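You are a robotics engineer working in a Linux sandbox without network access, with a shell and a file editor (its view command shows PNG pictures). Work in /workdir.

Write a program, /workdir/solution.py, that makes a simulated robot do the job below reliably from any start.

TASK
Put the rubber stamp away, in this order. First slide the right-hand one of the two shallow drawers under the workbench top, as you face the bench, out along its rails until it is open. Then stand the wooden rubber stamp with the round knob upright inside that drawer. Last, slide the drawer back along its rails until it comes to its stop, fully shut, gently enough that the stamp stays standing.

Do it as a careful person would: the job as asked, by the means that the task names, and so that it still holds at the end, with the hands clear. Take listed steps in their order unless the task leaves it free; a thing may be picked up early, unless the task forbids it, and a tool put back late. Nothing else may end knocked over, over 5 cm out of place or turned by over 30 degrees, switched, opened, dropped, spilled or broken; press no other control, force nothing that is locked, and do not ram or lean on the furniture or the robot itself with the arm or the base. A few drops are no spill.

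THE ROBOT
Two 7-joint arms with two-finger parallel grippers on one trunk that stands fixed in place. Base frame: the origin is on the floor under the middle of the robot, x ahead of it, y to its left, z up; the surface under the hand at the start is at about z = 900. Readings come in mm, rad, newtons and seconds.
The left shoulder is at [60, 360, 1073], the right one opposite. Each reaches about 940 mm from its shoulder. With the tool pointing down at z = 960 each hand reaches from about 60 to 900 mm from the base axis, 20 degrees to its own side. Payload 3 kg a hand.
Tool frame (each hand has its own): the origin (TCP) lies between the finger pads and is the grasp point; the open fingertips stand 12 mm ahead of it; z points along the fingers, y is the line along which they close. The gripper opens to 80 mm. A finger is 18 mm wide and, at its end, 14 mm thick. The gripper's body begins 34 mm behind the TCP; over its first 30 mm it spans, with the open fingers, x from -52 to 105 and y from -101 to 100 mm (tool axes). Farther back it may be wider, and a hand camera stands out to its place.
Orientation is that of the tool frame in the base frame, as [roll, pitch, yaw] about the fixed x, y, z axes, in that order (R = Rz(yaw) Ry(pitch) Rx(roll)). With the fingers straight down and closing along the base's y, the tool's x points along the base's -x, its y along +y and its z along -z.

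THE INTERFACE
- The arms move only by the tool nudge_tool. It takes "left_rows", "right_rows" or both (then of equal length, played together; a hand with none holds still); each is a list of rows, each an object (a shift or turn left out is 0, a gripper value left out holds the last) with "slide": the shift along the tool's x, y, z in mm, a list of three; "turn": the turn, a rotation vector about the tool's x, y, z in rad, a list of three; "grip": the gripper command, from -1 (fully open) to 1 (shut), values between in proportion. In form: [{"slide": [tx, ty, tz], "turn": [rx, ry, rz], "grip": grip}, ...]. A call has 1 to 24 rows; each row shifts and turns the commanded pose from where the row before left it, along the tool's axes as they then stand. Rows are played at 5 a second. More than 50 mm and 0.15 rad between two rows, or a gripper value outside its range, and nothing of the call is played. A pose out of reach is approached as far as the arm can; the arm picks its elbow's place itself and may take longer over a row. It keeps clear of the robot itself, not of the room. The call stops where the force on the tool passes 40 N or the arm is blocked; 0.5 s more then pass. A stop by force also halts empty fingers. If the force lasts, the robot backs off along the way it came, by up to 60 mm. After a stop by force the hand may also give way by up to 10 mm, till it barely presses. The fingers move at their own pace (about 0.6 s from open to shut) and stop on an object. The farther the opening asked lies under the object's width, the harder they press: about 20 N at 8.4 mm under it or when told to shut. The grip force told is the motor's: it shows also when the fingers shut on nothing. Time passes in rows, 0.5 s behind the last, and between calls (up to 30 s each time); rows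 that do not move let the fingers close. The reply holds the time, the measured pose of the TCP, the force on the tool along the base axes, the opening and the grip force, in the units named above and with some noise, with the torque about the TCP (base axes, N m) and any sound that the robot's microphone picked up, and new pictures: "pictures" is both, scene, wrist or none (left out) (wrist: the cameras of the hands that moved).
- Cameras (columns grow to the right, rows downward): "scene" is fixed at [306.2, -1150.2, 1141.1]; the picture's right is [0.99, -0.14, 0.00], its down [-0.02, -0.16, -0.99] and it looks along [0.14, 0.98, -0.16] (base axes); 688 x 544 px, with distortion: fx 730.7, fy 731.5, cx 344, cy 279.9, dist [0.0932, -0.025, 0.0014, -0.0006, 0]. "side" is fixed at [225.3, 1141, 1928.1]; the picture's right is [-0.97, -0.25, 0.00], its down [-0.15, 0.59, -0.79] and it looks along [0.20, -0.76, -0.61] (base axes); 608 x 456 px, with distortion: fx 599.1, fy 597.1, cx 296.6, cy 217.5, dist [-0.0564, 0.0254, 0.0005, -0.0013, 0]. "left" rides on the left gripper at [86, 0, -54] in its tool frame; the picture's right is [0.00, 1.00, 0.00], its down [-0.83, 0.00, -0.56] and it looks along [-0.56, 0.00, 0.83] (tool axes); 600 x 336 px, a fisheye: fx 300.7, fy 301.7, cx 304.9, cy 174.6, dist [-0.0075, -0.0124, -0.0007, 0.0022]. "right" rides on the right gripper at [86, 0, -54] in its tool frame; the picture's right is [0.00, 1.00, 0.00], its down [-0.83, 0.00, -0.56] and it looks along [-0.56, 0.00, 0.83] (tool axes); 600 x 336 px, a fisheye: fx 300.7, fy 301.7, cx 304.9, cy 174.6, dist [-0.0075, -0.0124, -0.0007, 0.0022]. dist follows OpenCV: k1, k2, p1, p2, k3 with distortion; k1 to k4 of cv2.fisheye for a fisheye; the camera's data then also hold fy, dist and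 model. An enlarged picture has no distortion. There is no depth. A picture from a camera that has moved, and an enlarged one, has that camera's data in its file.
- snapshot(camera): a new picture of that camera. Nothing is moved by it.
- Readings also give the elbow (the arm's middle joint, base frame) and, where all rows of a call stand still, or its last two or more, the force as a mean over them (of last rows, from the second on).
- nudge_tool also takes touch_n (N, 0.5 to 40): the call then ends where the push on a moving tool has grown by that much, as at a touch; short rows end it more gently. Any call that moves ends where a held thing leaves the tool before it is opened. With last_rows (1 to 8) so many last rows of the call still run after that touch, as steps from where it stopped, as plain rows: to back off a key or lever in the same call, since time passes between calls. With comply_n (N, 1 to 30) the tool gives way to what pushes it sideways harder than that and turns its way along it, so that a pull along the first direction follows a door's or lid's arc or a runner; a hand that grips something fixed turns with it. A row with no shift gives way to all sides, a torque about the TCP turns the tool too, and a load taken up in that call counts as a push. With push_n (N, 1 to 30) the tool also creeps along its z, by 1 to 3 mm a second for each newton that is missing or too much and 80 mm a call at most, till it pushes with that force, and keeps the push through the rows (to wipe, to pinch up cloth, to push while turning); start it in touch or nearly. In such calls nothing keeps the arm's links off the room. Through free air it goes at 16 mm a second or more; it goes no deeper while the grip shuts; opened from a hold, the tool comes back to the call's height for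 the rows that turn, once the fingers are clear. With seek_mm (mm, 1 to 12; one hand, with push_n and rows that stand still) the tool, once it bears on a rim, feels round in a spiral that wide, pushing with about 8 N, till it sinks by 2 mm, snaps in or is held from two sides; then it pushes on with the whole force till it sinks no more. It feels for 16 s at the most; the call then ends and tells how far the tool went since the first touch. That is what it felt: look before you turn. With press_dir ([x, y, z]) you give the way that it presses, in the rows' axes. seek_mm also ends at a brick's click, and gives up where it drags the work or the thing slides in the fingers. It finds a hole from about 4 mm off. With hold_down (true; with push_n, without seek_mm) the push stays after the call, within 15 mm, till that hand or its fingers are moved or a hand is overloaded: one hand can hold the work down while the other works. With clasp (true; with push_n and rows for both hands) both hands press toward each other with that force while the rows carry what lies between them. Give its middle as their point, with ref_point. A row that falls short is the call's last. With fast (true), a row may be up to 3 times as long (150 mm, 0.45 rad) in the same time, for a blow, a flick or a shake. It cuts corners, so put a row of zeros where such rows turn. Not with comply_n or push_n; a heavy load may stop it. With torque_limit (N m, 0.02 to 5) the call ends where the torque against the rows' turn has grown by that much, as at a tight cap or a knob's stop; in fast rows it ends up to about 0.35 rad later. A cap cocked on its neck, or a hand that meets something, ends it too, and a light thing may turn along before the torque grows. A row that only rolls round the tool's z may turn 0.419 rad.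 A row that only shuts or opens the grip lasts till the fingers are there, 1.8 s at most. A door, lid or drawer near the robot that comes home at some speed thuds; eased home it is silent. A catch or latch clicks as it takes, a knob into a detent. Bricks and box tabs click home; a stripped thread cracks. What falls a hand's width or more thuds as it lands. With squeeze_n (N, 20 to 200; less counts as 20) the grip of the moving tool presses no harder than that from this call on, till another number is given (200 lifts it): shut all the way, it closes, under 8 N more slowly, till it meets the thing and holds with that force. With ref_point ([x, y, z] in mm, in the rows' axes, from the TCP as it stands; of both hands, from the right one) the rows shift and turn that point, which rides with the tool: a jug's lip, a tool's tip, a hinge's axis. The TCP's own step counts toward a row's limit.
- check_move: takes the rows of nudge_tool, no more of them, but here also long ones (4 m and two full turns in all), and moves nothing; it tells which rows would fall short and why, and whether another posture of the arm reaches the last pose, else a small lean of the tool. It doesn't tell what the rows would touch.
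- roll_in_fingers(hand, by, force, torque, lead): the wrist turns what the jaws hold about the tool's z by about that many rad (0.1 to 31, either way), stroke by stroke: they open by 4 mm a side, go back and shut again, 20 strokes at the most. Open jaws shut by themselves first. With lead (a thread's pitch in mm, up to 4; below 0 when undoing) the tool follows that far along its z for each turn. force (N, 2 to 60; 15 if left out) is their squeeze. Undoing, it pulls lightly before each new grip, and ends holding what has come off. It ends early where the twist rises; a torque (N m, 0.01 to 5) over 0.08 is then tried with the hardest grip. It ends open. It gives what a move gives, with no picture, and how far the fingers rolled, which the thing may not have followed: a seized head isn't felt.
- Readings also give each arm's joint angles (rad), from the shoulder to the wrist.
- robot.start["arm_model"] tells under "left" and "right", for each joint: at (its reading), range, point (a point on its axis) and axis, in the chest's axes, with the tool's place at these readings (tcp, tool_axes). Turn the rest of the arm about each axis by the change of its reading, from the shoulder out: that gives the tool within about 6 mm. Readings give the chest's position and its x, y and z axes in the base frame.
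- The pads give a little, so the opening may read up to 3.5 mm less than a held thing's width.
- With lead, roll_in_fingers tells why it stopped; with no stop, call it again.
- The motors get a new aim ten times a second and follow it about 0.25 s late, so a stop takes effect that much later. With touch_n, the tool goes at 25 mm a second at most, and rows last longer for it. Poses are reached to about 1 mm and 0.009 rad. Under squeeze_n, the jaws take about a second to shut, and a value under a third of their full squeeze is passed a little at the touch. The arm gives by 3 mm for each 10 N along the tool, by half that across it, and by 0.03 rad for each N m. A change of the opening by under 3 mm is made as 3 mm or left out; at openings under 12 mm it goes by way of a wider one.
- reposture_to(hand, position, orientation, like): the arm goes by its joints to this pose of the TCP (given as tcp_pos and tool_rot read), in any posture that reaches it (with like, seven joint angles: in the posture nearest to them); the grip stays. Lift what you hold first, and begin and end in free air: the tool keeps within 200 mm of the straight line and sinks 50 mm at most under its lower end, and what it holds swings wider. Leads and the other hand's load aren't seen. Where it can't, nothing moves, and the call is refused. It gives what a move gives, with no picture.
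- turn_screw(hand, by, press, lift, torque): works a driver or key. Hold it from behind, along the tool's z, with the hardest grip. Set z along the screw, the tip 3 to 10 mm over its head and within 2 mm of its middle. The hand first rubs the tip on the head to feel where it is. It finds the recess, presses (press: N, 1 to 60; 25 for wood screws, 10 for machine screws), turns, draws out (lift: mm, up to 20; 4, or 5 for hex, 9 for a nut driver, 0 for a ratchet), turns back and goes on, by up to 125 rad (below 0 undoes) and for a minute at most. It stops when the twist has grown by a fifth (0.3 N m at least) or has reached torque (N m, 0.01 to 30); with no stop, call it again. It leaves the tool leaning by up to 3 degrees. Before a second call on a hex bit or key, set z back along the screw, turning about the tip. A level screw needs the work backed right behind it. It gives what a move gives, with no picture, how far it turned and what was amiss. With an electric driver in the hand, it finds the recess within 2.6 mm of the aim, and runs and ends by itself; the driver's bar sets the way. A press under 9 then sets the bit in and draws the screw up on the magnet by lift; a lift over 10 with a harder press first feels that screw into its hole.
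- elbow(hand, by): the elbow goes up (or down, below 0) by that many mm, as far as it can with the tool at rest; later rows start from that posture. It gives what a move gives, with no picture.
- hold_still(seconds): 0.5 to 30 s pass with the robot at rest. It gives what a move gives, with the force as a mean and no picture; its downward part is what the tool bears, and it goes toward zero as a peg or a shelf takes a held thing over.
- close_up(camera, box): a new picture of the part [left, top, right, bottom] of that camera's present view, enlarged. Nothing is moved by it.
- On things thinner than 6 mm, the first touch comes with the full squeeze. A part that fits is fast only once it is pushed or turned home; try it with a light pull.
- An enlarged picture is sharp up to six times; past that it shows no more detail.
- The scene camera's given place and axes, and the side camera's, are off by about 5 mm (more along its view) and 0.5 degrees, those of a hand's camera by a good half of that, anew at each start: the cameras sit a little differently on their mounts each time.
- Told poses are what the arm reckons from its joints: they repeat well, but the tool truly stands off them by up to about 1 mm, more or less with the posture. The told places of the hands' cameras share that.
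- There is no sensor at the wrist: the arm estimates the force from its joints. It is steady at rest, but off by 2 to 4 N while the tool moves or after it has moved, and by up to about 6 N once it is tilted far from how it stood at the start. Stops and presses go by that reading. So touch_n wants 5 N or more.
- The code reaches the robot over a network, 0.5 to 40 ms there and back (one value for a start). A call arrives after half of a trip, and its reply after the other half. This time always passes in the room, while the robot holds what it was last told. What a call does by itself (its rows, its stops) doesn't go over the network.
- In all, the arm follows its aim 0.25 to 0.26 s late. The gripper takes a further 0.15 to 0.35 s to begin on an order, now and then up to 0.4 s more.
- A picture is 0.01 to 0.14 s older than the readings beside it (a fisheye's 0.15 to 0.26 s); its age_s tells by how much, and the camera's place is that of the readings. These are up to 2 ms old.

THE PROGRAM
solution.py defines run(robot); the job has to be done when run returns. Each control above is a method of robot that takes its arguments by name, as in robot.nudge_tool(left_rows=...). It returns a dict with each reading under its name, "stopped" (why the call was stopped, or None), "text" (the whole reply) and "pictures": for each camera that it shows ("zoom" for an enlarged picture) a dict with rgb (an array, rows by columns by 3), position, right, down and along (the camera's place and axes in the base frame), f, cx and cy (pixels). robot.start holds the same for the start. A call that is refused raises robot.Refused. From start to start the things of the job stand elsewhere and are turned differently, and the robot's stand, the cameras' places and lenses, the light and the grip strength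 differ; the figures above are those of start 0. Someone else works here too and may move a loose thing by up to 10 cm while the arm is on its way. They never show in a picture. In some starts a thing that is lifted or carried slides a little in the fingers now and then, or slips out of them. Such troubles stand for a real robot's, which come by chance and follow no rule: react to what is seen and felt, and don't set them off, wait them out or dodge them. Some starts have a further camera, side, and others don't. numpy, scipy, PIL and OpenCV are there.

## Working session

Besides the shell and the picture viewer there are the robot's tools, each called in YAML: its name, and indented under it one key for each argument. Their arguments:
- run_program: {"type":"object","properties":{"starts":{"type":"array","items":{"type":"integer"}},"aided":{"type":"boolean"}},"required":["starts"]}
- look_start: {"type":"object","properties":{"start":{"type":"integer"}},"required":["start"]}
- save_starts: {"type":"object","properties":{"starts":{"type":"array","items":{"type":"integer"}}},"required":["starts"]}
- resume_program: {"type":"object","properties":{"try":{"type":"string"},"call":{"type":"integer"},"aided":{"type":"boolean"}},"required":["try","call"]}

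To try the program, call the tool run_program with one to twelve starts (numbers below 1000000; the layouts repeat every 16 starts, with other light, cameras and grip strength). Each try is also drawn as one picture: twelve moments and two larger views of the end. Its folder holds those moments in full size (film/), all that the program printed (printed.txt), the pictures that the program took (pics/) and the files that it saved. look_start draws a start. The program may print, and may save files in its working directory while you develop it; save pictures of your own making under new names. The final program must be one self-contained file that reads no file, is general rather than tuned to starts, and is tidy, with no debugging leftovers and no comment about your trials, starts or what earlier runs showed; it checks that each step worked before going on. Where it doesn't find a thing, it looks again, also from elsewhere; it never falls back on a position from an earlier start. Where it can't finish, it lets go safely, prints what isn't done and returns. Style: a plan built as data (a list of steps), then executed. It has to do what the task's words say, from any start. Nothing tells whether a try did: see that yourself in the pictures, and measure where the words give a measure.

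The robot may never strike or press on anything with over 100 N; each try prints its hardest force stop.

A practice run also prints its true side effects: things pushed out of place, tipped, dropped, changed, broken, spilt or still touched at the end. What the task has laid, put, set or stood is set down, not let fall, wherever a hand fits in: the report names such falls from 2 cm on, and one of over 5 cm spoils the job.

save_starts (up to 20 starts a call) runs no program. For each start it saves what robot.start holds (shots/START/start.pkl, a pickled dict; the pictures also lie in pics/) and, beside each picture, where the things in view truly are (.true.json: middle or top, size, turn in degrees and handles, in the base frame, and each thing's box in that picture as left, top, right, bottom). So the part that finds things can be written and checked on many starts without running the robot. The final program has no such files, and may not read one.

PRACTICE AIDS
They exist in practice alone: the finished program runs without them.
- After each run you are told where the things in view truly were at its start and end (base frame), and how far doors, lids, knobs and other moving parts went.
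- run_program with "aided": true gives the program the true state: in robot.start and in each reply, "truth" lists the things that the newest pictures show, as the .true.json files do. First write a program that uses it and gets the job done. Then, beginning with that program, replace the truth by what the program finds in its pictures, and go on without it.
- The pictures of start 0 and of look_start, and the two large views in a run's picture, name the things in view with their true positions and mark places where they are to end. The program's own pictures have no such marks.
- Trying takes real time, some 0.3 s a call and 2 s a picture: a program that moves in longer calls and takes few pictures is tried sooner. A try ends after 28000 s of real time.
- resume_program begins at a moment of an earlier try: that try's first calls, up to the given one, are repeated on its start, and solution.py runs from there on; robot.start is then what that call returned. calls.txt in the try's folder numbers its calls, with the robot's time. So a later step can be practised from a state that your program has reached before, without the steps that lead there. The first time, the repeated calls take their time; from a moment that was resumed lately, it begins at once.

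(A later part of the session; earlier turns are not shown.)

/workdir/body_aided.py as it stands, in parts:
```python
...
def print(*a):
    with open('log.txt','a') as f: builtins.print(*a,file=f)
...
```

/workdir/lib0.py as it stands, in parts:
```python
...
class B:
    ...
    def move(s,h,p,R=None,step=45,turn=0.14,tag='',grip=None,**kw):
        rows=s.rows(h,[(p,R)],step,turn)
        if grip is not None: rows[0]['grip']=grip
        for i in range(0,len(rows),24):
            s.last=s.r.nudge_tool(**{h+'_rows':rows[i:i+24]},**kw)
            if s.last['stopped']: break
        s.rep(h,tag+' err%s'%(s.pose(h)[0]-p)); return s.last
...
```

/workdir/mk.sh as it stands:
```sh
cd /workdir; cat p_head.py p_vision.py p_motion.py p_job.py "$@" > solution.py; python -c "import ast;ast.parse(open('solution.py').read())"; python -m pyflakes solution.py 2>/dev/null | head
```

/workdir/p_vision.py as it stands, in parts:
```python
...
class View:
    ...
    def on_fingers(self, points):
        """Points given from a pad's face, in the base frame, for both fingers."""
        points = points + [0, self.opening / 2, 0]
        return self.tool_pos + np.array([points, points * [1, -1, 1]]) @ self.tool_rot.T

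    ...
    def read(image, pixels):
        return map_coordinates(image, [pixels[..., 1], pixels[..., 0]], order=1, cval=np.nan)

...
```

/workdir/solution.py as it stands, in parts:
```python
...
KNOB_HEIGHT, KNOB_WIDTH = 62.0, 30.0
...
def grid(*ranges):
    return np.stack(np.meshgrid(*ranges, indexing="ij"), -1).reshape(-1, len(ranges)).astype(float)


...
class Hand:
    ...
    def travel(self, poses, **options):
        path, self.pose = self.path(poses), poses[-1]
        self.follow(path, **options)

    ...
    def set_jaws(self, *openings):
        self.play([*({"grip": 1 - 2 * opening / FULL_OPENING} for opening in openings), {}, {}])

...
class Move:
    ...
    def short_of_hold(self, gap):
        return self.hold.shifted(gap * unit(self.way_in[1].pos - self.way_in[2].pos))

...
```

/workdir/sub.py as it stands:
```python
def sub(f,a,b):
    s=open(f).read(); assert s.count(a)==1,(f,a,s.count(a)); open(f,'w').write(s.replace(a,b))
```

```bash
cd /workdir && cat p_job.py
```

```text
# ---------------------------------------------------------------- the job

class Job:
    """The steps of the job and what they have found out so far."""

    def __init__(self, robot):
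        readings = dict(robot.start)
        self.hands = [Hand(robot, name, readings) for name in SHOULDER]
        self.bench_views = [hand.view(robot.start["pictures"][hand.name]) for hand in self.hands]
        self.bench = None
        self.puller = None
        self.at_handle = False
        self.handle_view = None
        self.grip_depth = -PAD_MIDDLE
        self.rest_force = np.zeros(3)
        self.last_spot = None
        self.top_view = None
        self.find = None
        self.move = None
        self.blocked = []

    # Getting about

    def by_nearness(self, point):
        return sorted(self.hands, key=lambda hand: distance(SHOULDER[hand.name], point))

    def strain(self, hand):
        """How far from half stretched an arm comes if it pulls the drawer out."""
        shut = self.bench.at(-WRIST_BEHIND)
        out = self.bench.at(-self.bench.free_travel() - WRIST_BEHIND * np.cos(DIP), 0, WRIST_BEHIND * np.sin(DIP))
        return max(abs(distance(wrist, SHOULDER[hand.name]) - HALF_STRETCHED) for wrist in (shut, out))

    def bar_rot(self, dip):
        """Tool axes at the handle: the jaws close across the bar, the fingers dip below the horizontal."""
        z = np.cos(dip) * self.bench.inward - np.sin(dip) * UP
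        x = self.bench.axes[:, 1] * (1 if self.puller.name == "right" else -1)
        return np.column_stack([x, np.cross(z, x), z])

    def rise(self, hand):
        """Take an empty hand out of the drawer or off the top, and straighten its arm in free air."""
        bench = self.bench
        if self.at_handle and hand is self.puller:
            ajar = hand.pos - hand.rot[:, 2] * (35 if bench.slid > AJAR - 20 else 80)
            above = np.append((ajar + 15 * bench.inward)[:2], bench.bar[2] + 135)
            clear = bench.at(-170, 0, 270)
            hand.follow([(ajar, hand.rot), (above, hand.rot if bench.slid > AJAR - 20 else self.bar_rot(0.3)),
                         (clear, self.bar_rot(DIP))])
        else:
            inward, left, up = bench.local(hand.pos)
            if up > 190 and abs(hand.pose.lean) < 0.5 and abs(hand.pose.yaw - hand.azimuth(hand.pos)) < 1.5:
                return
            now = replace(hand.pose, pos=hand.pos)
            out = now.at_height(max(now.pos[2], bench.top_z + 130))
            if not has_room(bench, hand, between([now, out], step=25), margin=3) and abs(now.lean) < 1:
                out = now.back((out.pos[2] - now.pos[2]) / np.cos(now.lean))
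            clear = bench.at(np.clip(inward, -190, -150), left, 300)
            hand.follow([(out.pos, hand.rot), (clear, hand.rot)])
        hand.pose = Pose(clear, bench.yaw)
        hand.reposture(clear, hand.pose.rot, ELBOW_UP)
        self.at_handle = False
        hand.set_jaws(FULL_OPENING)

    def park(self, hand):
        if not hand.parked:
            if self.bench:
                self.rise(hand)
            hand.travel([Pose(PARK[hand.name], 0.0)])
            hand.parked = True

    def park_hands(self):
        for hand in self.hands:
            self.park(hand)

    def make_way(self, hand):
        self.park(self.hands[1 - self.hands.index(hand)])

    def look_from(self, pose):
        """A view from pose by the nearer hand that reaches it, or None."""
        for hand in self.by_nearness(pose.pos):
            self.make_way(hand)
            self.rise(hand)
            way = [pose.at_height(max(pose.pos[2], self.bench.top_z + 200)), pose]
            if hand.can_follow(hand.path(way)):
                hand.travel(way)
                return hand.look()
        return None

    def let_go(self):
        """Set down what a hand still holds and open the jaws."""
        for hand in self.hands:
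            if self.at_handle and hand is self.puller:
                hand.set_jaws(32)
            elif not hand.parked:
                if hand.holds(KNOB_WIDTH):
                    hand.feel(-UP * (hand.pos[2] - self.bench.floor_z))
                hand.set_jaws(FULL_OPENING)

    # The bench and its drawer

    def find_bench(self):
        """Fit the bench to the views from the parked hands, then to views of its right end till it settles."""
        self.park_hands()
        turn = (len(self.bench_views) % 3 - 2) * 0.7 if self.bench_views[2:] else 0.0
        for hand in self.hands:
            hand.travel([Pose(PARK[hand.name], turn * np.sign(-SHOULDER[hand.name][1]))])
            self.bench_views.append(hand.look())
        self.bench, _ = fit_outline(self.bench_views)
        for inward, left in ((-190, -200), (-220, -380), (-260, 0)):
            view = self.look_from(Pose(self.bench.at(inward, left, 370), self.bench.yaw))
            self.bench_views += [view] if view else []
            before = self.bench
            self.bench, end_seen = fit_outline(self.bench_views)
            if end_seen and distance(before.bar, self.bench.bar) < 60 and abs(before.yaw - self.bench.yaw) < 0.1:
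                return
        raise Failed("the bench's right end is not in view")

    def find_handle(self):
        """Look at the top's edge and the handle under it from near by."""
        for inward, left, up in ((-110, 0, 175), (-150, -90, 200), (-150, 90, 200)):
            view = self.look_from(Pose(self.bench.at(inward, left, up), self.bench.yaw, 0.4))
            if view:
                bench = fit_edge(view, self.bench)
                bench.bar, quality = fit_handle([view], bench, (10, 200, 0))
                if quality > 0.5:
                    self.bench, self.handle_view = bench, view
                    self.puller = min(self.hands, key=self.strain)
                    return
        raise Failed("no handle is in view under the top")

    def turn_to_handle(self):
        """Bring the pulling arm into the posture in which its wrist stays above the drawer."""
        if not self.at_handle:
            self.make_way(self.puller)
            self.rise(self.puller)
            self.puller.travel([Pose(self.bench.at(-170, 0, 300), self.bench.yaw)])
            self.puller.set_jaws(32)
            self.puller.reposture(self.bench.at(-170, 0, 270), self.bar_rot(DIP), WRIST_OVER_TOOL)
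            self.at_handle = True

    def touch_bar(self, touch_n=7.0):
        """Feel for the bar with shut fingertips; returns how far inward of its shut place it is."""
        hand = self.puller
        hand.follow([(self.bench.at(-42), self.bar_rot(0))], step=15)
        hand.set_jaws(0)
        require(hand.feel(self.bench.inward * 42, touch_n), "the fingertips did not meet the handle")
        inward = self.bench.local(hand.pos)[0] + FINGERTIP + BAR_RADIUS
        hand.shift(self.bench.inward * -12)
        return inward

    def measure_handle(self):
        """A level look gives the bar's height, a touch its depth."""
        self.turn_to_handle()
        self.puller.follow([(self.bench.at(-90), self.bar_rot(0))])
        bar, quality = fit_handle([self.handle_view, self.puller.look()], self.bench, (16, 12, 24))
        require(quality > 0.5, "the handle is not where it seemed to be")
        if abs(bar[2] - self.bench.bar[2]) < 8:
            bar[2] = self.bench.bar[2]
        self.bench.bar = bar
        self.bench.bar = self.bench.at(self.touch_bar())

    def take_bar(self, dip, depth=-PAD_MIDDLE):
        """Grip the bar where the drawer now stands, with the tool's origin depth beyond the bar's middle."""
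        hand, rot = self.puller, self.bar_rot(dip)
        grip = self.bench.at(-self.bench.slid) + depth * rot[:, 2]
        hand.set_jaws(32)
        if distance(hand.pos, grip) > 100:
            hand.follow([(grip + 135 * UP - 10 * self.bench.inward, rot), (grip - 35 * rot[:, 2], rot)])
        hand.follow([(grip, rot)], step=5, touch_n=10)
        self.rest_force, self.grip_depth = hand.force, depth * np.cos(dip)
        hand.set_jaws(20, 16.5, 13, 9.5, 0)
        require(hand.holds(2 * BAR_RADIUS), "the fingers missed the handle")

    def slide(self, to, step, **options):
        """Slide the held drawer till it is out by that much, giving way sideways; True if it came to a stop."""
        hand, bench = self.puller, self.bench
        legs = int(np.ceil(abs(to - bench.slid) / 90))
        for leg in [(bench.slid - to) / max(legs, 1)] * legs:
            side = hand.force - self.rest_force
            side -= bench.inward * (side @ bench.inward)
            stopped = hand.shift(bench.inward * leg + GIVE_PER_NEWTON * side * (np.abs(side) > 3), step, **options)
            bench.slid = max(self.grip_depth - bench.local(hand.pos)[0], 0)
            require(hand.holds(2 * BAR_RADIUS), "the handle slipped out of the fingers")
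            if stopped:
                return True
        return False

    def ease_off_catch(self):
        self.bench.slid = 0.0
        self.puller.set_jaws(32)
        self.puller.follow([(self.bench.at(-30), self.bar_rot(0))], step=15)
        self.take_bar(0, depth=1.0)
        require(not self.slide(24, step=2) and not self.slide(AJAR, step=12), "the drawer does not come out")
        self.bench.slid -= 2.0

    def pull_open(self):
        """Pull with the hand dipped, to the rails' end or as far as the robot's own stand leaves room."""
        self.take_bar(DIP)
        limit = self.bench.free_travel()
        while self.slide(limit, step=5, touch_n=12):
            stop = self.bench.slid
            self.slide(min(stop + 5, limit), step=1.5)
            if self.bench.slid < stop + 2:
                self.slide(self.bench.slid - 5, step=2)
                break
        require(self.bench.slid > LEAST_OPEN, "the drawer does not open far enough")
        self.puller.set_jaws(32)
        self.rise(self.puller)

    def push_in(self):
        self.turn_to_handle()
        self.take_bar(DIP)
        require(not self.slide(AJAR, step=12), "the drawer is blocked")

    def ease_home(self):
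        self.take_bar(0)
        require(not self.slide(26, step=8), "the drawer is blocked")
        for _ in range(3):
            if self.slide(-12, step=2, touch_n=15) and self.bench.slid < 6:
                break
        self.puller.set_jaws(32)

    def check_shut(self):
        """The bar has to be where it was at first; if it is not, press the drawer home and feel again."""
        self.bench.slid = 0.0
        if self.touch_bar() < -1.2:
            self.touch_bar(touch_n=28)
            require(self.touch_bar() > -1.2, "the drawer is not fully shut")

    # The stamp

    def look_at(self, spot):
        """A view of a spot on the top from the front, or of one in the drawer from above."""
        pose, height = (Pose(spot, self.bench.yaw, 0.35), 260) if spot[2] > self.bench.bar[2] else \
            (Pose(spot, self.bench.yaw, -0.1), 330)
        sight = replace(pose, lean=pose.lean + CAMERA_AIM).rot[:, 2]
        inward, left, up = self.bench.local(spot + sight * height / sight[2] - pose.rot @ CAMERA)
        return self.look_from(replace(pose, pos=self.bench.at(min(inward, -60), left, up)))

    def find_stamp(self):
        """Unless its pose is known, look where the stamp was last, then all over the top and the drawer."""
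        if self.find:
            return
        bench = self.bench
        spots = [*bench.place(grid([60, 200], [0, 280, -280], [BAR_BELOW_TOP])),
                 *bench.place(grid([-90, 150 - bench.slid], [0, 230, -230], [-FLOOR_BELOW_BAR]))]
        if self.last_spot is not None:
            spots.append(self.last_spot)
        finds = []
        while spots and not any(find.quality > 0.8 - 0.1 * len(finds) for find in finds):
            if self.last_spot is not None:
                spots.sort(key=partial(distance, self.last_spot))
            view = self.look_at(spots.pop(0))
            self.top_view = self.top_view or view
            find = view and fit_stamp(view, bench)
            if find:
                finds.append(find)
                self.last_spot = bench.under(find.stamp.knob)
        require(finds, "the stamp is nowhere in view")
        self.find = max(finds, key=lambda find: find.quality)

    def choose_move(self):
        """Stand the stamp in the drawer; failing that, bring it to where it can be taken better next time."""
        bench, stamp = self.bench, self.find.stamp
        lefts = [np.clip(bench.local(stamp.knob)[1], -150, 150), 0, -100, 100, -200, 200]
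        middle = (FRONT_INNER - bench.slid - TOP_OVERHANG) / 2
        drawer = [spot for spot in bench.place(grid([middle, -130, -100, -80], lefts[:4], [-FLOOR_BELOW_BAR]))
                  if bench.in_drawer(spot - 50 * bench.inward)]
        patch = grid(span(40, 10), span(50, 10), [0]) @ bench.axes.T
        top = [spot for spot in bench.place(grid([45], lefts, [BAR_BELOW_TOP]))
               if (self.top_view.sample(self.top_view.wood, spot + patch) > 0.5).mean() > 0.9]
        choices = [(grasps, partial(lifts, spots=drawer, stand=True)), (grasps, partial(lifts, spots=top, stand=True))]
        if distance(bench.under(stamp.knob), drawer[0]) > 40:
            choices.append((presses, partial(drags, spot=drawer[0])))
        choices.append((grasps, partial(lifts, spots=drawer[:2] if middle < -140 else top, stand=False)))
        for hand in self.hands:
            self.rise(hand)
        self.make_way(self.by_nearness(stamp.knob)[0])
        moves = (plan_move(self.hands, stamp, bench, holds, carries, self.blocked) for holds, carries in choices)
        self.move = next(filter(None, moves), None)
        if self.move is None:
            self.find = None
            raise Failed("the stamp is where no hand can take it")

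    def close_in(self):
        """Approach the stamp, looking again on the way since it may have been moved."""
        move, hand = self.move, self.move.hand
        self.make_way(hand)
        hand.travel(move.way_in[:1])
        for gap, step in ((APPROACH, 40), (60, 20)):
            hand.travel([move.short_of_hold(gap)], step=step)
            earlier, self.find = self.find, fit_stamp(hand.look(), self.bench)
            require(self.find, "the stamp is no longer where it was")
            self.find = fit_propped(self.find, earlier)
            stamp = self.find.stamp
            require(distance(stamp.knob, move.stamp.knob) < 20 and stamp.rot[:, 2] @ move.stamp.rot[:, 2] > 0.98,
                    "the stamp is not as it seemed from farther off")
            move.aim_at(stamp)
            require(has_room(self.bench, hand, move.carry[:2], margin=2), "the hand has too little room")
        self.find = None
        if move.drags:
            hand.set_jaws(0)
        hand.travel([move.short_of_hold(45)], step=20)
        hand.feel(move.hold.pos - hand.pos, touch_n=8)
        if distance(hand.pos, move.hold.pos) > (12 if move.drags else 5):
            self.blocked.append(move.hold)
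            raise Failed("something is in the way of the hand")

    def drag(self):
        hand, (start, end) = self.move.hand, self.move.carry
        rows = [{}] * 8 + hand.rows([(hand.pos + end.pos - start.pos, hand.rot)], step=10)
        hand.play(rows, push_n=9, press_dir=(-UP @ hand.rot).tolist())
        hand.shift(12 * UP)
        self.last_spot = self.bench.under(hand.pos)

    def pick_up(self):
        hand = self.move.hand
        view = hand.look()
        require(mean_seen(view.sample(view.stamp, self.move.stamp.knob + 0.15 * WRIST_POINTS), 0) > 0.3,
                "the knob is not between the fingers")
        hand.set_jaws(0)
        require(hand.holds(KNOB_WIDTH), "the fingers missed the knob")

    def set_down(self):
        """Carry the stamp, lower it till it touches, and let go."""
        hand, (_, lifted, over, place) = self.move.hand, self.move.carry
        try:
            hand.travel([lifted], step=12)
            hand.travel([over], step=25)
            hand.travel([place.shifted(35 * UP)], step=20)
            touched = hand.feel(-50 * UP, touch_n=6)
        finally:
            self.last_spot = self.bench.under(hand.pos)
        require(hand.holds(KNOB_WIDTH), "the stamp slipped out of the fingers")
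        require(touched, "the stamp met nothing to stand on")
        hand.set_jaws(FULL_OPENING)

    def move_stamp(self):
        if self.move.drags:
            self.drag()
        else:
            self.pick_up()
            self.set_down()

    def check_stamp(self):
        self.find_stamp()
        stamp = self.find.stamp
        require(stamp.upright and self.bench.in_drawer(stamp.knob), "it does not stand there yet")


# ---------------------------------------------------------------- the plan

@dataclass
class Step:
    """After a failure the plan goes on from the step back_to, or with this one, while tries are left."""
    what: str
    action: Callable
    back_to: Callable = None
    tries: int = 3


PLAN = [
    Step("find the workbench", Job.find_bench),
    Step("find the right-hand drawer's handle", Job.find_handle, back_to=Job.find_bench),
    Step("measure the handle", Job.measure_handle, back_to=Job.find_handle),
    Step("ease the drawer off its catch", Job.ease_off_catch),
    Step("slide the drawer open", Job.pull_open),
    Step("find the stamp", Job.find_stamp, tries=2),
    Step("choose how to take the stamp", Job.choose_move, back_to=Job.find_stamp, tries=2),
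    Step("bring the hand to the stamp", Job.close_in, back_to=Job.find_stamp, tries=10),
    Step("move the stamp", Job.move_stamp, back_to=Job.find_stamp, tries=8),
    Step("see the stamp standing in the drawer", Job.check_stamp, back_to=Job.find_stamp, tries=8),
    Step("slide the drawer in", Job.push_in),
    Step("ease the drawer home", Job.ease_home),
    Step("feel that the drawer is shut", Job.check_shut),
    Step("take the hands clear", Job.park_hands),
]


def attempt(robot, action, job):
    """Run an action; returns why it failed, or None."""
    try:
        action(job)
    except (Failed, robot.Refused) as reason:
        return str(reason)
    return None


def run(robot):
    job = Job(robot)
    actions, tries_left = [step.action for step in PLAN], [step.tries for step in PLAN]
    index = 0
    while index < len(PLAN):
        step = PLAN[index]
        reason = attempt(robot, step.action, job)
        if reason is None:
            index += 1
            continue
        print(f"Could not {step.what}: {reason}.")
        attempt(robot, Job.let_go, job)
        tries_left[index] -= 1
        if not tries_left[index]:
            attempt(robot, Job.park_hands, job)
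            print("Not done: " + "; ".join(step.what for step in PLAN[index:]) + ".")
            return
        index = actions.index(step.back_to or step.action)
    print("The stamp stands in the drawer and the drawer is shut.")
```

```bash
cd /workdir && cat p_vision.py; cat p_dev.py p_drop.py; cat sub.py; ls runs/015_start49 runs/015_start49/pics | head -60
```

```text
# ---------------------------------------------------------------- vision

def wood_tint(tints):
    """The wood's colour in a picture: the colour cast that best explains its wood and its greys."""
    casts = grid(span(0.18, 0.012), span(0.18, 0.012))

    def support(colour):
        return np.log(np.exp(-((tints - (colour + casts)[:, None]) ** 2).sum(-1) / 0.05 ** 2).mean(1) + 0.01)

    return WOOD + casts[np.argmax(support(WOOD) + 0.6 * support(GREY) - (casts ** 2).sum(1) / 0.15 ** 2)]


class View:
    """A hand camera's picture: where its pixels look and what they seem to show."""

    def __init__(self, picture, tool_pos, tool_rot, opening, mount_error):
        self.axes = np.array([picture[key] for key in ("right", "down", "along")])
        self.position = picture["position"] + mount_error @ self.axes
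        self.focal = np.array([picture["f"], picture["fy"]])
        self.centre = np.array([picture["cx"], picture["cy"]])
        self.lens = [*picture["dist"][::-1], 1.0]
        self.tool_pos, self.tool_rot, self.opening = tool_pos, tool_rot, opening

        colour = np.log(cv2.GaussianBlur(picture["rgb"].astype(np.float32), (0, 0), 1.0) + 4)
        self.shade = colour.mean(-1)
        clear = cv2.circle(np.zeros(self.shade.shape, np.uint8), self.centre.astype(int).tolist(),
                           int(1.05 * picture["f"]), 1, -1)
        for finger in self.on_fingers(np.vstack([grid([-11, 11], [-2, 16], [-7, 13]), grid([-12, 12], [16, 34], [-34])])):
            cv2.fillConvexPoly(clear, cv2.convexHull(self.project(finger).astype(np.int32)), 0)
        self.clear = clear > 0

        tint = -np.diff(colour)
        tint -= wood_tint(tint[self.clear][::150])
        warmth = tint @ STAMP_OVER_WOOD / (STAMP_OVER_WOOD @ STAMP_OVER_WOOD)
        off_hue = np.abs(tint @ unit(STAMP_OVER_WOOD[::-1] * [1, -1]))
        self.wood = np.where(self.clear, np.clip(np.minimum(2 * warmth + 1.7, 2 - off_hue / 0.06), 0, 1), np.nan)
        handle = np.minimum.reduce([4 * (warmth - 0.45), 4 - off_hue / (0.02 + 0.012 * np.abs(warmth)), 6 - 2 * warmth])
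        rubber = 20 * np.minimum.reduce([tint[..., 0] - 0.22, 0.95 - tint[..., 0], 0.25 - np.abs(tint[..., 1] + 0.05)])
        gaudy = cv2.dilate(cv2.erode(np.uint8(tint[..., 1] > 0.38 + 0.7 * np.clip(tint[..., 0], 0, 0.4)), np.ones((3, 3))),
                           np.ones((7, 7)))
        self.stamp = np.where(gaudy, -1, np.clip(np.maximum(handle, rubber), -1, 1)) * self.clear

    def on_fingers(self, points):
        """Points given from a pad's face, in the base frame, for both fingers."""
        points = points + [0, self.opening / 2, 0]
        return self.tool_pos + np.array([points, points * [1, -1, 1]]) @ self.tool_rot.T

    def project(self, points):
        seen = (points - self.position) @ self.axes.T
        aside = np.linalg.norm(seen[..., :2], axis=-1, keepdims=True) + 1e-9
        angle = np.minimum(np.arctan2(aside, seen[..., 2:]), 1.5)
        return self.centre + self.focal * seen[..., :2] / aside * angle * np.polyval(self.lens, angle ** 2)

    def hit(self, pixel, height):
        """Where a pixel's ray meets a level plane."""
        flat = (pixel - self.centre) / self.focal
        angle = bent = np.linalg.norm(flat) + 1e-9
        for _ in range(6):
            angle = bent / np.polyval(self.lens, angle ** 2)
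        ray = np.append(flat / bent * np.sin(angle), np.cos(angle)) @ self.axes
        return self.position + ray * (height - self.position[2]) / min(ray[2], -1e-3)

    @staticmethod
    def read(image, pixels):
        return map_coordinates(image, [pixels[..., 1], pixels[..., 0]], order=1, cval=np.nan)

    def sample(self, image, points):
        return self.read(image, self.project(points))


def mean_seen(values, axis):
    """The mean of the values that are not NaN, or 0."""
    return np.nansum(values, axis) / np.maximum(np.isfinite(values).sum(axis), 1)


def fit_mount_error(view):
    """How far the camera sits from its told place, from where it sees the dark finger pads."""
    corners = view.on_fingers(PAD_OUTLINE)[:, :, None]
    rim = corners + np.linspace(0.12, 0.88, 6)[:, None] * (np.roll(corners, -1, 1) - corners)
    pixels = view.project(rim)
    outward = unit(pixels[:, :, -1:] - pixels[:, :, :1])[..., ::-1] * [1, -1]
    outward *= np.sign(((pixels - pixels.mean((1, 2), keepdims=True)) * outward).sum((2, 3), keepdims=True))

    def contrast(errors):
        edge = view.project(rim - (errors @ view.axes)[..., None, None, None, :])
        step = view.read(view.shade, edge + 1.5 * outward) - view.read(view.shade, edge - 1.5 * outward)
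        return mean_seen(np.tanh(2 * step), (-1, -2, -3))

    errors = grid(span(7, 0.7), span(7, 0.7), span(12, 3))
    error, quality = climb(contrast, errors[contrast(errors).argmax()], np.array([0.5, 0.5, 2]))
    return error if quality > 0.55 else None


def fit_outline(views):
    """The bench, by the strip of wood along its front that all views agree on, and if its right end was seen."""
    cell, middle, margin, nearest = 10.0, 200, 6, 20
    plane = grid(span(cell * middle, cell), span(cell * middle, cell), [TOP_Z - TOP_THICKNESS / 2])
    wood = np.fmin.reduce([view.sample(view.wood, plane) for view in views]).reshape(2 * middle + 1, -1)
    votes = np.nan_to_num(wood - 0.5).astype(np.float32)
    strip = np.full((margin + 14, margin + int(TOP_LENGTH / cell)), -1, np.float32)
    strip[margin:, margin:] = 1
    fits = []
    for yaw in span(np.radians(110), np.radians(2)):
        turned = cv2.warpAffine(votes, cv2.getRotationMatrix2D((middle, middle), -np.degrees(yaw), 1), votes.shape)
        _, match, _, (left, ahead) = cv2.minMaxLoc(cv2.matchTemplate(turned[middle + nearest:], strip, cv2.TM_CCORR))
        fits.append((match / strip.size, yaw, (ahead + nearest + margin) * cell, (left - middle + margin) * cell))
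    match, yaw, ahead, left = max(fits)
    require(match > 0.1, "no workbench top is in view")
    bench = Bench(np.zeros(3), yaw)
    bench.bar = bench.at(ahead + TOP_OVERHANG, left + BAR_FROM_END, TOP_Z - BAR_BELOW_TOP)
    beyond = bench.place(grid([20, 60, 100], -BAR_FROM_END - np.array([40, 80]), [BAR_BELOW_TOP]))
    return bench, (np.fmin.reduce([view.sample(view.wood, beyond) for view in views]) < 0.5).mean() > 0.6


def fit_edge(view, bench):
    """Turn and shift the bench's frame onto the top's lower front edge."""
    def moved(change):
        return Bench(bench.at(change[0]), bench.yaw + change[1])

    def contrast(change):
        edge = moved(change).place(grid([-TOP_OVERHANG], span(460, 10), [BAR_BELOW_TOP - TOP_THICKNESS]))
        across = np.array([1.5, 4, 8])[:, None, None] * bench.inward
        return np.nan_to_num(view.sample(view.wood, edge + across) - view.sample(view.wood, edge - across)).mean()

    change, quality = climb(contrast, max(grid(span(60, 4), span(0.1, 0.01)), key=contrast), np.array([2, 0.005]))
    require(quality > 0.3, "the top's front edge is not where it seemed to be")
    return moved(change)


def fit_handle(views, bench, reach):
    """The middle of the handle's bar, by the glints of its bow; reach bounds the search along the bench's axes."""
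    bow = np.array([[inward, side * left, 0.0] for side in (1, -1) for inward, left in HALF_BOW])
    glints = []
    for view in views:
        blur = 0.3 * BAR_RADIUS * view.focal[0] / np.linalg.norm(bench.bar - view.position)
        shade = np.log(np.exp(view.shade) + 15)
        ridges = np.abs(cv2.GaussianBlur(shade, (0, 0), 1.5) - shade)
        glints.append(np.where(view.clear, np.log(cv2.GaussianBlur(ridges, (0, 0), blur) + 0.004), np.nan))

    def contrast(shifts):
        points = bench.place(bow + shifts[..., None, :])
        total = 0
        for view, glint in zip(views, glints):
            aside = 2.2 * BAR_RADIUS * unit(np.cross(bench.bar - view.position, bench.axes[:, 1]))
            beside = np.fmax(view.sample(glint, points + aside), view.sample(glint, points - aside))
            total = total + np.nan_to_num(view.sample(glint, points) - beside).mean(-1)
        return total / len(views)

    shifts = grid(*(span(length, 2) for length in reach))
    scores = contrast(shifts)
    return bench.place(shifts[scores.argmax()]), scores.max()


class Sighting:
    """A patch of the stamp's colours in a view, taken to lie on a surface at the given height."""

    def __init__(self, view, middle, area, surface):
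        self.view, self.middle, self.area, self.surface = view, middle, area, surface
        self.spot = view.hit(middle, surface + 25)
        scale = view.focal[0] / np.linalg.norm(self.spot - view.position)
        self.size = area / scale ** 2
        self.corner, end = np.maximum(middle - 85 * scale, 0).astype(int), (middle + 85 * scale).astype(int)
        self.evidence = view.stamp[self.corner[1]:end[1], self.corner[0]:end[0]]

    def match(self, stamp):
        """Pixels that a pose explains less those it wrongly covers, and the pixels it should explain."""
        pixels = (16 * (self.view.project(stamp.outline) - self.corner)).astype(np.int32)
        block, neck, knob = np.split(pixels, np.cumsum([len(part) for part in STAMP_PARTS[:-1]]))
        cover, label = np.zeros((2, *self.evidence.shape), np.uint8)
        for part in (block, neck, knob):
            cv2.fillConvexPoly(cover, cv2.convexHull(part), 255, cv2.LINE_AA, 4)
        facing = (self.view.position - stamp.knob) @ stamp.rot[:, 1]
        if abs(facing) > BLOCK[1]:
            cv2.fillConvexPoly(label, cv2.convexHull(block[BLOCK_CORNERS[:, 1] * facing > 0]), 255, cv2.LINE_AA, 4)
        weight = (cover - 0.9 * label * (self.evidence < 0)) / 255
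        return (weight * self.evidence).sum(), weight.sum()

    def quality(self, stamp):
        """Near 1 where the pose covers just the patch."""
        explained, expected = self.match(stamp)
        return explained / max(expected, self.area)

    def fit(self, rest):
        """The best pose among those that rest in the given way."""
        def score(place):
            return self.match(Stamp.resting(*place, rest, self.surface))[0] / self.area

        def centred(yaw, below_knob):
            stamp = Stamp.resting(0, 0, yaw, rest, self.surface)
            middle = stamp.knob - below_knob * stamp.rot[:, 2]
            return np.append((self.view.hit(self.middle, middle[2]) - middle)[:2], yaw)

        starts = sorted((centred(*guess) for guess in grid(np.arange(12) * np.pi / 6, [8, 30, 52])), key=score)
        place, _ = max((climb(score, start, np.array([4, 4, 0.2])) for start in starts[-3:]), key=lambda fit: fit[1])
        return Stamp.resting(*place, rest, self.surface)


def sightings(view, bench):
    """The patches in a view that could be the stamp, on the top or in the drawer."""
    coloured = cv2.morphologyEx((view.stamp > 0).astype(np.uint8), cv2.MORPH_OPEN, np.ones((3, 3)))
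    _, _, stats, middles = cv2.connectedComponentsWithStats(coloured)
    for middle, area in zip(middles[1:], stats[1:, cv2.CC_STAT_AREA]):
        for surface, holds in ((bench.top_z, bench.on_top), (bench.floor_z, bench.in_drawer)):
            if area > 60 and view.position[2] > surface + 50:
                sighting = Sighting(view, middle, area, surface)
                if holds(sighting.spot) and 400 < sighting.size < 5000:
                    yield sighting


@dataclass
class Find:
    """A pose of the stamp and the sighting that it rests on."""
    stamp: Stamp
    sighting: Sighting

    @property
    def quality(self):
        return self.sighting.quality(self.stamp)


def fit_stamp(view, bench):
    """The stamp as a view shows it, resting on the top or in the drawer; None if it is not there."""
    finds = [Find(sighting.fit(rest), sighting) for sighting in sightings(view, bench) for rest in STAMP_RESTS]
    return max((find for find in finds if find.quality > 0.45), key=lambda find: find.quality, default=None)


def fit_propped(near, far):
    """Free a resting pose from its surface where two views agree on a better one, as on top of a flat thing."""
    def moved(change):
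        return Stamp(near.stamp.knob + change[:3], Rotation.from_rotvec(change[3:]).as_matrix() @ near.stamp.rot)

    def agreement(change):
        return near.sighting.quality(moved(change)) + far.sighting.quality(moved(change))

    toward_camera = np.append(unit(near.sighting.view.position - near.stamp.knob), np.zeros(3))
    change, agreed = max((climb(agreement, toward_camera * by, np.array([4, 4, 4, 0.15, 0.15, 0.15]))
                          for by in (0, 15, 35)), key=lambda fit: fit[1])
    return Find(moved(change), near.sighting) if agreed > near.quality + far.quality + 0.1 else near


# ---- development logging
import builtins, traceback
def dlog(*a):
    with open('log.txt','a') as f: builtins.print(*a,file=f)
class Spy:
    def __init__(s,r): s.r=r; s.start=r.start; s.Refused=r.Refused; s.n=0; s.truth={}; s.checks=0; s.note(r.start)
    def note(s,rep):
        for t in rep.get('truth',[]) or []:
            for k in ('stamp','drawer'):
                if k in t['name']: s.truth[k]=t
    def __getattr__(s,name):
        def call(**k):
            s.n+=1
            try: rep=getattr(s.r,name)(**k)
            except s.r.Refused as e: dlog('   refused',name,str(e)[:200]); raise
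            if name=='snapshot': s.truth.pop('stamp',None)
            s.note(rep)
            if name=='check_move':
                s.checks+=1
                if 'fall short' in rep['text']: dlog('     check:',list(k)[0][0],len(list(k.values())[0]),rep['text'][:130].replace('\n',' '))
            if name in('nudge_tool','reposture_to'):
                n=k.get('hand') or ('left' if 'left_rows' in k else 'right')
                extra=[x[:120] for x in rep['text'].split('\n') if not x.startswith(('left_','right_','clock','chest','stops so')) and 'joints allow' not in x]
                dlog(f"    . {s.n} {name[:5]} {n[0]} t={rep['clock']} p={rep[n+'_tcp_pos']} F={rep[n+'_contact_force']} w={rep[n+'_gripper_width']} g={rep[n+'_grasp_force']} q={np.round(rep[n+'_joint angles'],1).tolist()}",extra or '')
            return rep
        return call
_run=run; _attempt=attempt; _fit_stamp=fit_stamp; _plan_move=plan_move; _fit_propped=fit_propped
R1=lambda x:np.round(x,1).tolist()
def desc(st): return f"mid={R1(st.knob-23*st.rot[:,2])} tilt={np.degrees(np.arccos(np.clip(st.rot[2,2],-1,1))):.0f}"
def fit_stamp(view,bench):
    f=_fit_stamp(view,bench); t=SPY.truth.get('stamp')
    dlog('  fit',SPY.n,f and f"{desc(f.stamp)} q={f.quality:.2f}",'| true',t and (t['centre'],t['tilt']),t and f and f"err={R1((f.stamp.knob-23*f.stamp.rot[:,2]-t['centre'])@view.tool_rot)}"); return f
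def fit_propped(a,b):
    f=_fit_propped(a,b)
    if f is not a: dlog('  PROPPED',desc(f.stamp),round(f.quality,2))
    return f
def plan_move(*a):
    c=SPY.checks; m=_plan_move(*a)
    if m is None: dlog('  noplan',SPY.checks-c); return m
    g,p=m.hold,m.carry[-1]
    dlog(f"  plan {m.hand.name} {'DRAG' if m.drags else 'grasp'} yaw={g.yaw:.2f} lean={g.lean:.2f} -> {R1(a[2].local(p.pos))} yaw={p.yaw:.2f} lean={p.lean:.2f} height={m.carry[1].pos[2]:.0f} upright={m.stamp.carried(g,p).upright} checks={SPY.checks-c}"); return m
def attempt(robot,action,job):
    n=SPY.n; r=_attempt(robot,action,job); b=job.bench
    dlog(action.__name__,f'[{n}-{SPY.n}]',r and 'FAILED '+r[:150] or 'ok',b and action.__name__ not in('find_stamp','choose_move','close_in','move_stamp','check_stamp','let_go') and f"bar={R1(b.bar)} yaw={np.degrees(b.yaw):.2f} slid={b.slid:.1f}" or '')
    return r
def run(robot):
    global SPY
    SPY=Spy(robot); _run(SPY)


# ---- development only: let the stamp fall once, somewhere on the carry
import os, re
_set_down=Job.set_down
def set_down(job):
    if getattr(job,'dropped',False): return _set_down(job)
    job.dropped=True
    m=re.search(r'start(\d+)',os.getcwd()); seed=int(m.group(1)) if m else int(abs(job.move.stamp.knob[0]*1000+job.hands[0].force[0]*1e4))
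    rng=np.random.default_rng(seed)
    hand,(_,lifted,over,place)=job.move.hand,job.move.carry
    hand.travel([lifted],step=12)
    rows=hand.rows(hand.path([over,place.at_height(place.pos[2]+60)]),22)
    k=int(rng.integers(0,len(rows)))
    rows=rows[:k+3]; rows[k]['grip']=-0.3
    rows[k]['turn']=(np.array(rows[k]['turn'])+[0,0,0]).tolist()
    hand.play(rows); hand.pose=replace(over,pos=hand.pos) if distance(hand.pos[:2],over.pos[:2])<5 else Pose(hand.pos,bearing(hand.rot[:,1])-np.pi/2,over.lean)
    hand.set_jaws(0)
    dlog('  DROP seed',seed,'at',R1(job.bench.local(hand.pos)))
    job.last_spot=np.append(hand.pos[:2],job.bench.top_z if job.bench.on_top(hand.pos) else job.bench.floor_z)
    raise Failed('dev drop')
Job.set_down=set_down
def sub(f,a,b):
    s=open(f).read(); assert s.count(a)==1,(f,a,s.count(a)); open(f,'w').write(s.replace(a,b))
runs/015_start49:
calls.txt
film
film.png
log.txt
pics
printed.txt
solution.py

runs/015_start49/pics:
000_left.json
000_left.png
000_right.json
000_right.png
000_scene.json
000_scene.png
000_side.json
000_side.png
006_left.json
006_left.png
009_right.json
009_right.png
015_right.json
015_right.png
021_left.json
021_left.png
034_right.json
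034_right.png
075_left.json
075_left.png
082_left.json
082_left.png
085_left.json
085_left.png
090_left.json
090_left.png
101_left.json
101_left.png
110_left.json
110_left.png
113_left.json
113_left.png
125_left.json
125_left.png
160_left.json
160_left.png
163_left.json
163_left.png
174_left.json
174_left.png
209_left.json
209_left.png
212_left.json
212_left.png
224_left.json
224_left.png
262_left.json
262_left.png
265_left.json
265_left.png
```

```bash
cd /workdir && awk '/DROP/{p=1} p' runs/015_start49/log.txt | grep -v check: | cut -c1-260 | head -40; cat runs/015_start49/printed.txt | tail -20
```

```text
  DROP seed 49 at [22.7, 0.7, 209.3]
move_stamp [69-75] FAILED dev drop 
    . 76 nudge l t=125.7 p=[636.3, 90.9, 1007.3] F=[-0.5, -1.0, 0.5] w=79.8 g=0.0 q=[0.4, 0.3, 0.0, 2.0, -0.0, 0.8, -0.0] 
let_go [75-76] ok 
    . 78 nudge l t=127.6 p=[484.3, 89.6, 1138.6] F=[-1.4, -0.8, -0.3] w=79.8 g=0.1 q=[0.5, -0.3, 0.1, 2.3, -0.2, 0.9, 0.7] 
  fit 80 mid=[748.1, 104.5, 915.6] tilt=91 q=0.79 | true ([752.0, 106.0, 916.0], 89) err=[3.8, -1.4, -1.0]
find_stamp [76-80] ok 
  plan left grasp yaw=-2.90 lean=0.00 -> [-186.4, 18.8, 12.6] yaw=-1.56 lean=-1.44 height=1007 upright=True checks=4
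choose_move [80-84] ok 
    . 85 nudge l t=134.7 p=[492.7, 108.6, 1128.7] F=[-1.0, -1.7, -0.2] w=79.8 g=0.0 q=[0.8, -0.2, -0.3, 2.1, -0.1, 1.2, -2.3] 
    . 86 nudge l t=136.8 p=[770.4, 110.8, 1024.4] F=[-1.1, 0.1, -0.4] w=79.8 g=0.0 q=[0.6, 0.8, -0.4, 1.1, 0.3, 1.3, -2.7] 
  fit 88 mid=[750.0, 106.9, 915.6] tilt=91 q=0.89 | true ([752.0, 106.0, 916.0], 89) err=[-1.7, -1.4, 0.4]
    . 89 nudge l t=139.9 p=[772.3, 112.2, 974.9] F=[-0.7, -2.0, 0.1] w=79.8 g=0.1 q=[0.6, 0.8, -0.4, 1.2, 0.3, 1.2, -2.7] 
  fit 91 mid=[750.4, 106.8, 915.6] tilt=91 q=0.90 | true ([752.0, 106.0, 916.0], 89) err=[-1.3, -1.1, 0.4]
    . 92 nudge l t=142.5 p=[772.3, 112.5, 960.5] F=[-0.2, -1.5, -0.6] w=79.8 g=0.1 q=[0.6, 0.8, -0.4, 1.2, 0.3, 1.2, -2.7] 
    . 93 nudge l t=145.3 p=[772.3, 112.5, 926.0] F=[-0.5, 0.5, 0.0] w=79.8 g=0.1 q=[0.6, 0.8, -0.3, 1.2, 0.3, 1.1, -2.7] ['stopped in row 12 (left hand): the force on the tool changed by as much as was asked; the commanded pose now lies on the']
close_in [84-93] FAILED something is in the way of the hand 
    . 94 nudge l t=146.4 p=[772.3, 112.5, 926.1] F=[-0.9, 1.0, -0.1] w=79.9 g=0.0 q=[0.6, 0.8, -0.3, 1.2, 0.3, 1.1, -2.7] 
let_go [93-94] ok 
    . 95 nudge l t=149.9 p=[464.8, 108.3, 1097.5] F=[-1.0, -0.8, -1.4] w=79.8 g=0.1 q=[0.9, -0.2, -0.3, 2.3, -0.1, 1.1, -2.3] 
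    . 96 repos l t=155.1 p=[463.9, 110.4, 1098.0] F=[-0.1, -0.5, -2.0] w=79.8 g=0.1 q=[0.5, -0.2, 0.1, 2.3, 0.0, 1.1, 0.5] 
    . 97 nudge l t=156.2 p=[463.9, 110.4, 1098.0] F=[-0.1, -0.5, -1.8] w=79.8 g=0.1 q=[0.5, -0.2, 0.1, 2.3, 0.0, 1.1, 0.5] 
    . 99 nudge l t=157.5 p=[553.1, 108.0, 1139.2] F=[-0.3, -1.4, -0.5] w=79.8 g=0.0 q=[0.4, -0.2, 0.1, 2.2, -0.2, 0.8, 0.6] 
  fit 101 mid=[747.9, 104.5, 915.6] tilt=91 q=0.86 | true ([752.0, 106.0, 916.0], 89) err=[3.9, -1.5, -1.0]
find_stamp [94-101] ok 
  noplan 12
  noplan 16
  noplan 0
  plan left grasp yaw=0.23 lean=0.40 -> [-186.4, 18.6, -33.8] yaw=0.01 lean=0.40 height=1007 upright=False checks=2
choose_move [101-131] ok 
    . 132 nudge l t=160.7 p=[493.8, 98.6, 1126.5] F=[-0.7, -1.2, -1.6] w=79.8 g=0.1 q=[0.4, -0.3, 0.2, 2.3, -0.3, 0.9, 1.0] 
    . 133 nudge l t=162.6 p=[727.4, 98.5, 1020.3] F=[-0.9, -1.8, -1.2] w=79.8 g=0.1 q=[0.3, 0.4, 0.1, 1.7, -0.4, 0.7, 0.9] 
  fit 135 mid=[748.5, 104.4, 915.6] tilt=91 q=0.87 | true ([752.0, 106.0, 916.0], 89) err=[3.7, -0.8, -1.1]
    . 136 nudge l t=165.7 p=[747.2, 104.5, 973.2] F=[-1.0, -2.4, -0.6] w=79.8 g=0.2 q=[0.3, 0.5, 0.1, 1.7, -0.5, 0.6, 0.9] 
  fit 138 mid=[747.8, 104.9, 915.6] tilt=91 q=0.88 | true ([752.0, 106.0, 916.0], 89) err=[4.1, -0.1, -1.3]
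    . 139 nudge l t=168.8 p=[752.0, 105.8, 959.4] F=[-2.3, -1.3, -1.8] w=79.8 g=0.1 q=[0.3, 0.6, 0.1, 1.7, -0.5, 0.6, 0.9] 
    . 140 nudge l t=171.7 p=[766.3, 109.3, 924.9] F=[-1.5, -0.9, -1.3] w=79.8 g=0.1 q=[0.3, 0.6, 0.1, 1.6, -0.5, 0.6, 0.9] ['stopped in row 12 (left hand): the force on the tool changed by as much as was asked; the commanded pose now lies on the']
close_in [131-140] FAILED something is in the way of the hand 
    . 141 nudge l t=172.8 p=[766.4, 109.3, 925.1] F=[-1.4, -0.9, -1.5] w=79.8 g=0.1 q=[0.3, 0.6, 0.1, 1.6, -0.5, 0.6, 0.9] 
let_go [140-141] ok 
Could not move the stamp: dev drop.
Could not bring the hand to the stamp: something is in the way of the hand.
Could not bring the hand to the stamp: something is in the way of the hand.
Could not bring the hand to the stamp: something is in the way of the hand.
Could not bring the hand to the stamp: something is in the way of the hand.
Could not choose how to take the stamp: the stamp is where no hand can take it.
Could not choose how to take the stamp: the stamp is where no hand can take it.
Not done: choose how to take the stamp; bring the hand to the stamp; move the stamp; see the stamp standing in the drawer; slide the drawer in; ease the drawer home; feel that the drawer is shut; take the hands clear.
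```

View /workdir/runs/015_start49/pics/113_left.png

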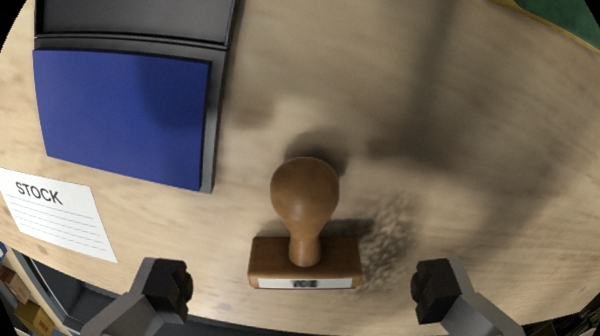

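```bash
cd /workdir && python - <<'E'
from sub import sub
sub('p_job.py','''        if move.drags:
            hand.set_jaws(0)
        hand.travel([move.short_of_hold(45)], step=20)''','''        if not stamp.upright:
            hand.set_jaws(0 if move.drags else KNOB_WIDTH + 16)
        hand.travel([move.short_of_hold(45)], step=20)''')
sub('p_vision.py','''        for finger in self.on_fingers(np.vstack([grid([-11, 11], [-2, 16], [-7, 13]), grid([-12, 12], [16, 34], [-34])])):
''','''        for finger in self.on_fingers(FINGER_CORNERS):
''')
sub('p_vision.py','''def wood_tint(tints):''','''FINGER_CORNERS = np.vstack([grid([-11, 11], [-2, 16], [-7, 13]), grid([-12, 12], [16, 34], [-34])])


def wood_tint(tints):''')
sub('p_vision.py','''        handle = np.minimum.reduce([4 * (warmth - 0.45), 4 - off_hue / (0.02 + 0.012 * np.abs(warmth)), 6 - 2 * warmth])
        rubber = 20 * np.minimum.reduce([tint[..., 0] - 0.22, 0.95 - tint[..., 0], 0.25 - np.abs(tint[..., 1] + 0.05)])
        gaudy = cv2.dilate(cv2.erode(np.uint8(tint[..., 1] > 0.38 + 0.7 * np.clip(tint[..., 0], 0, 0.4)), np.ones((3, 3))),
                           np.ones((7, 7)))
        self.stamp = np.where(gaudy, -1, np.clip(np.maximum(handle, rubber), -1, 1)) * self.clear
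''','''        red, yellow = np.moveaxis(tint, -1, 0)
        handle = np.minimum.reduce([4 * warmth - 1.8, 6 - 2 * warmth, 4 - off_hue / (0.02 + 0.012 * np.abs(warmth))])
        rubber = 20 * np.minimum.reduce([red - 0.22, 0.95 - red, 0.25 - np.abs(yellow + 0.05)])
        gaudy = np.uint8(yellow > 0.38 + 0.7 * np.clip(red, 0, 0.4))
        gaudy = cv2.dilate(cv2.erode(gaudy, np.ones((3, 3))), np.ones((7, 7)))
        self.stamp = np.where(gaudy, -1, np.clip(np.maximum(handle, rubber), -1, 1)) * self.clear
''')
E
sh mk.sh; awk 'length>120{print FILENAME": "FNR": "length}' solution.py; python - <<'E'
import re,ast
s=open('/workdir/solution.py').read()
t=ast.parse(s)
names=set()
for n in ast.walk(t):
    if isinstance(n,(ast.FunctionDef,ast.ClassDef)): names.add(n.name)
    if isinstance(n,ast.Name) and isinstance(n.ctx,ast.Store): names.add(n.id)
    if isinstance(n,ast.Attribute) and isinstance(n.ctx,ast.Store): names.add(n.attr)
for n in sorted(names):
    c=len(re.findall(r'\b'+n+r'\b',s))
    if c<2: print(n,c)
E
python -m pyflakes solution.py; sh mk.sh p_dev.py p_drop.py
```

```text
run 1
python3.13: No module named pyflakes
```

run_program:
  starts: [49]
  aided: true

```text
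start 49: the program ran to its end; ended at 264 s after 172 calls; force stops 0; side effects: none; picture: runs/016_start49/film.png
truly, at the start (base frame, mm): right dispatch bench drawer middle [795.0, 91.0, 778.0], slid to 0.0 (shut 0.0, open 415.0); rubber stamp middle [703.0, 91.0, 939.0], turned -91.0 degrees; stock card middle [688.0, 300.0, 900.0], turned -85.0 degrees; stock card middle [698.0, 460.0, 900.0], turned -90.0 degrees; desk fan vanes middle [851.0, -270.0, 1165.0], turned to 0.0 degrees (shut 0.0, open 180.0); desk fan speed dial middle [823.0, -270.0, 947.0], turned to 0.0 degrees (shut 0.0, open 120.0); boxed bulb middle [728.0, 620.0, 957.0], turned -77.0 degrees; ink pad middle [790.0, 210.0, 907.0], turned -90.0 degrees; desk fan middle [893.0, -270.0, 1099.0], turned -90.0 degrees; ink pad lid middle [862.0, 210.0, 902.0], turned to 180.0 degrees (shut 0.0, open 180.0); boxed bulb middle [698.0, 730.0, 957.0], turned -90.0 degrees; sponge middle [918.0, 20.0, 916.0]; front open carton flap middle [903.0, 650.0, 1078.0], turned to 135.0 degrees (shut 0.0, open 150.0)
truly, at the end (base frame, mm): right dispatch bench drawer middle [795.0, 91.0, 778.0], slid to 0.0 (shut 0.0, open 415.0); rubber stamp middle [844.0, 190.0, 786.0], turned -62.0 degrees
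truly, parts that move: right dispatch bench drawer slides from 0 (shut) to 415 (open) mm: 0 at the start, 0 to 415 on the way, 0 at the end; desk fan vanes turns from 0 (shut) to 180 (open) degrees: 0 at the start, 0 to 0 on the way, 0 at the end; desk fan speed dial turns from 0 (shut) to 120 (open) degrees: 0 at the start, 0 to 0 on the way, 0 at the end; ink pad lid turns from 0 (shut) to 180 (open) degrees: 180 at the start, 180 to 180 on the way, 180 at the end; front open carton flap turns from 0 (shut) to 150 (open) degrees: 135 at the start, 135 to 135 on the way, 135 at the end
Could not move the stamp: dev drop.
Could not bring the hand to the stamp: the stamp is not as it seemed from farther off.
Could not choose how to take the stamp: the stamp is where no hand can take it.
Could not move the stamp: the held thing left the tool.
The stamp stands in the drawer and the drawer is shut.
```

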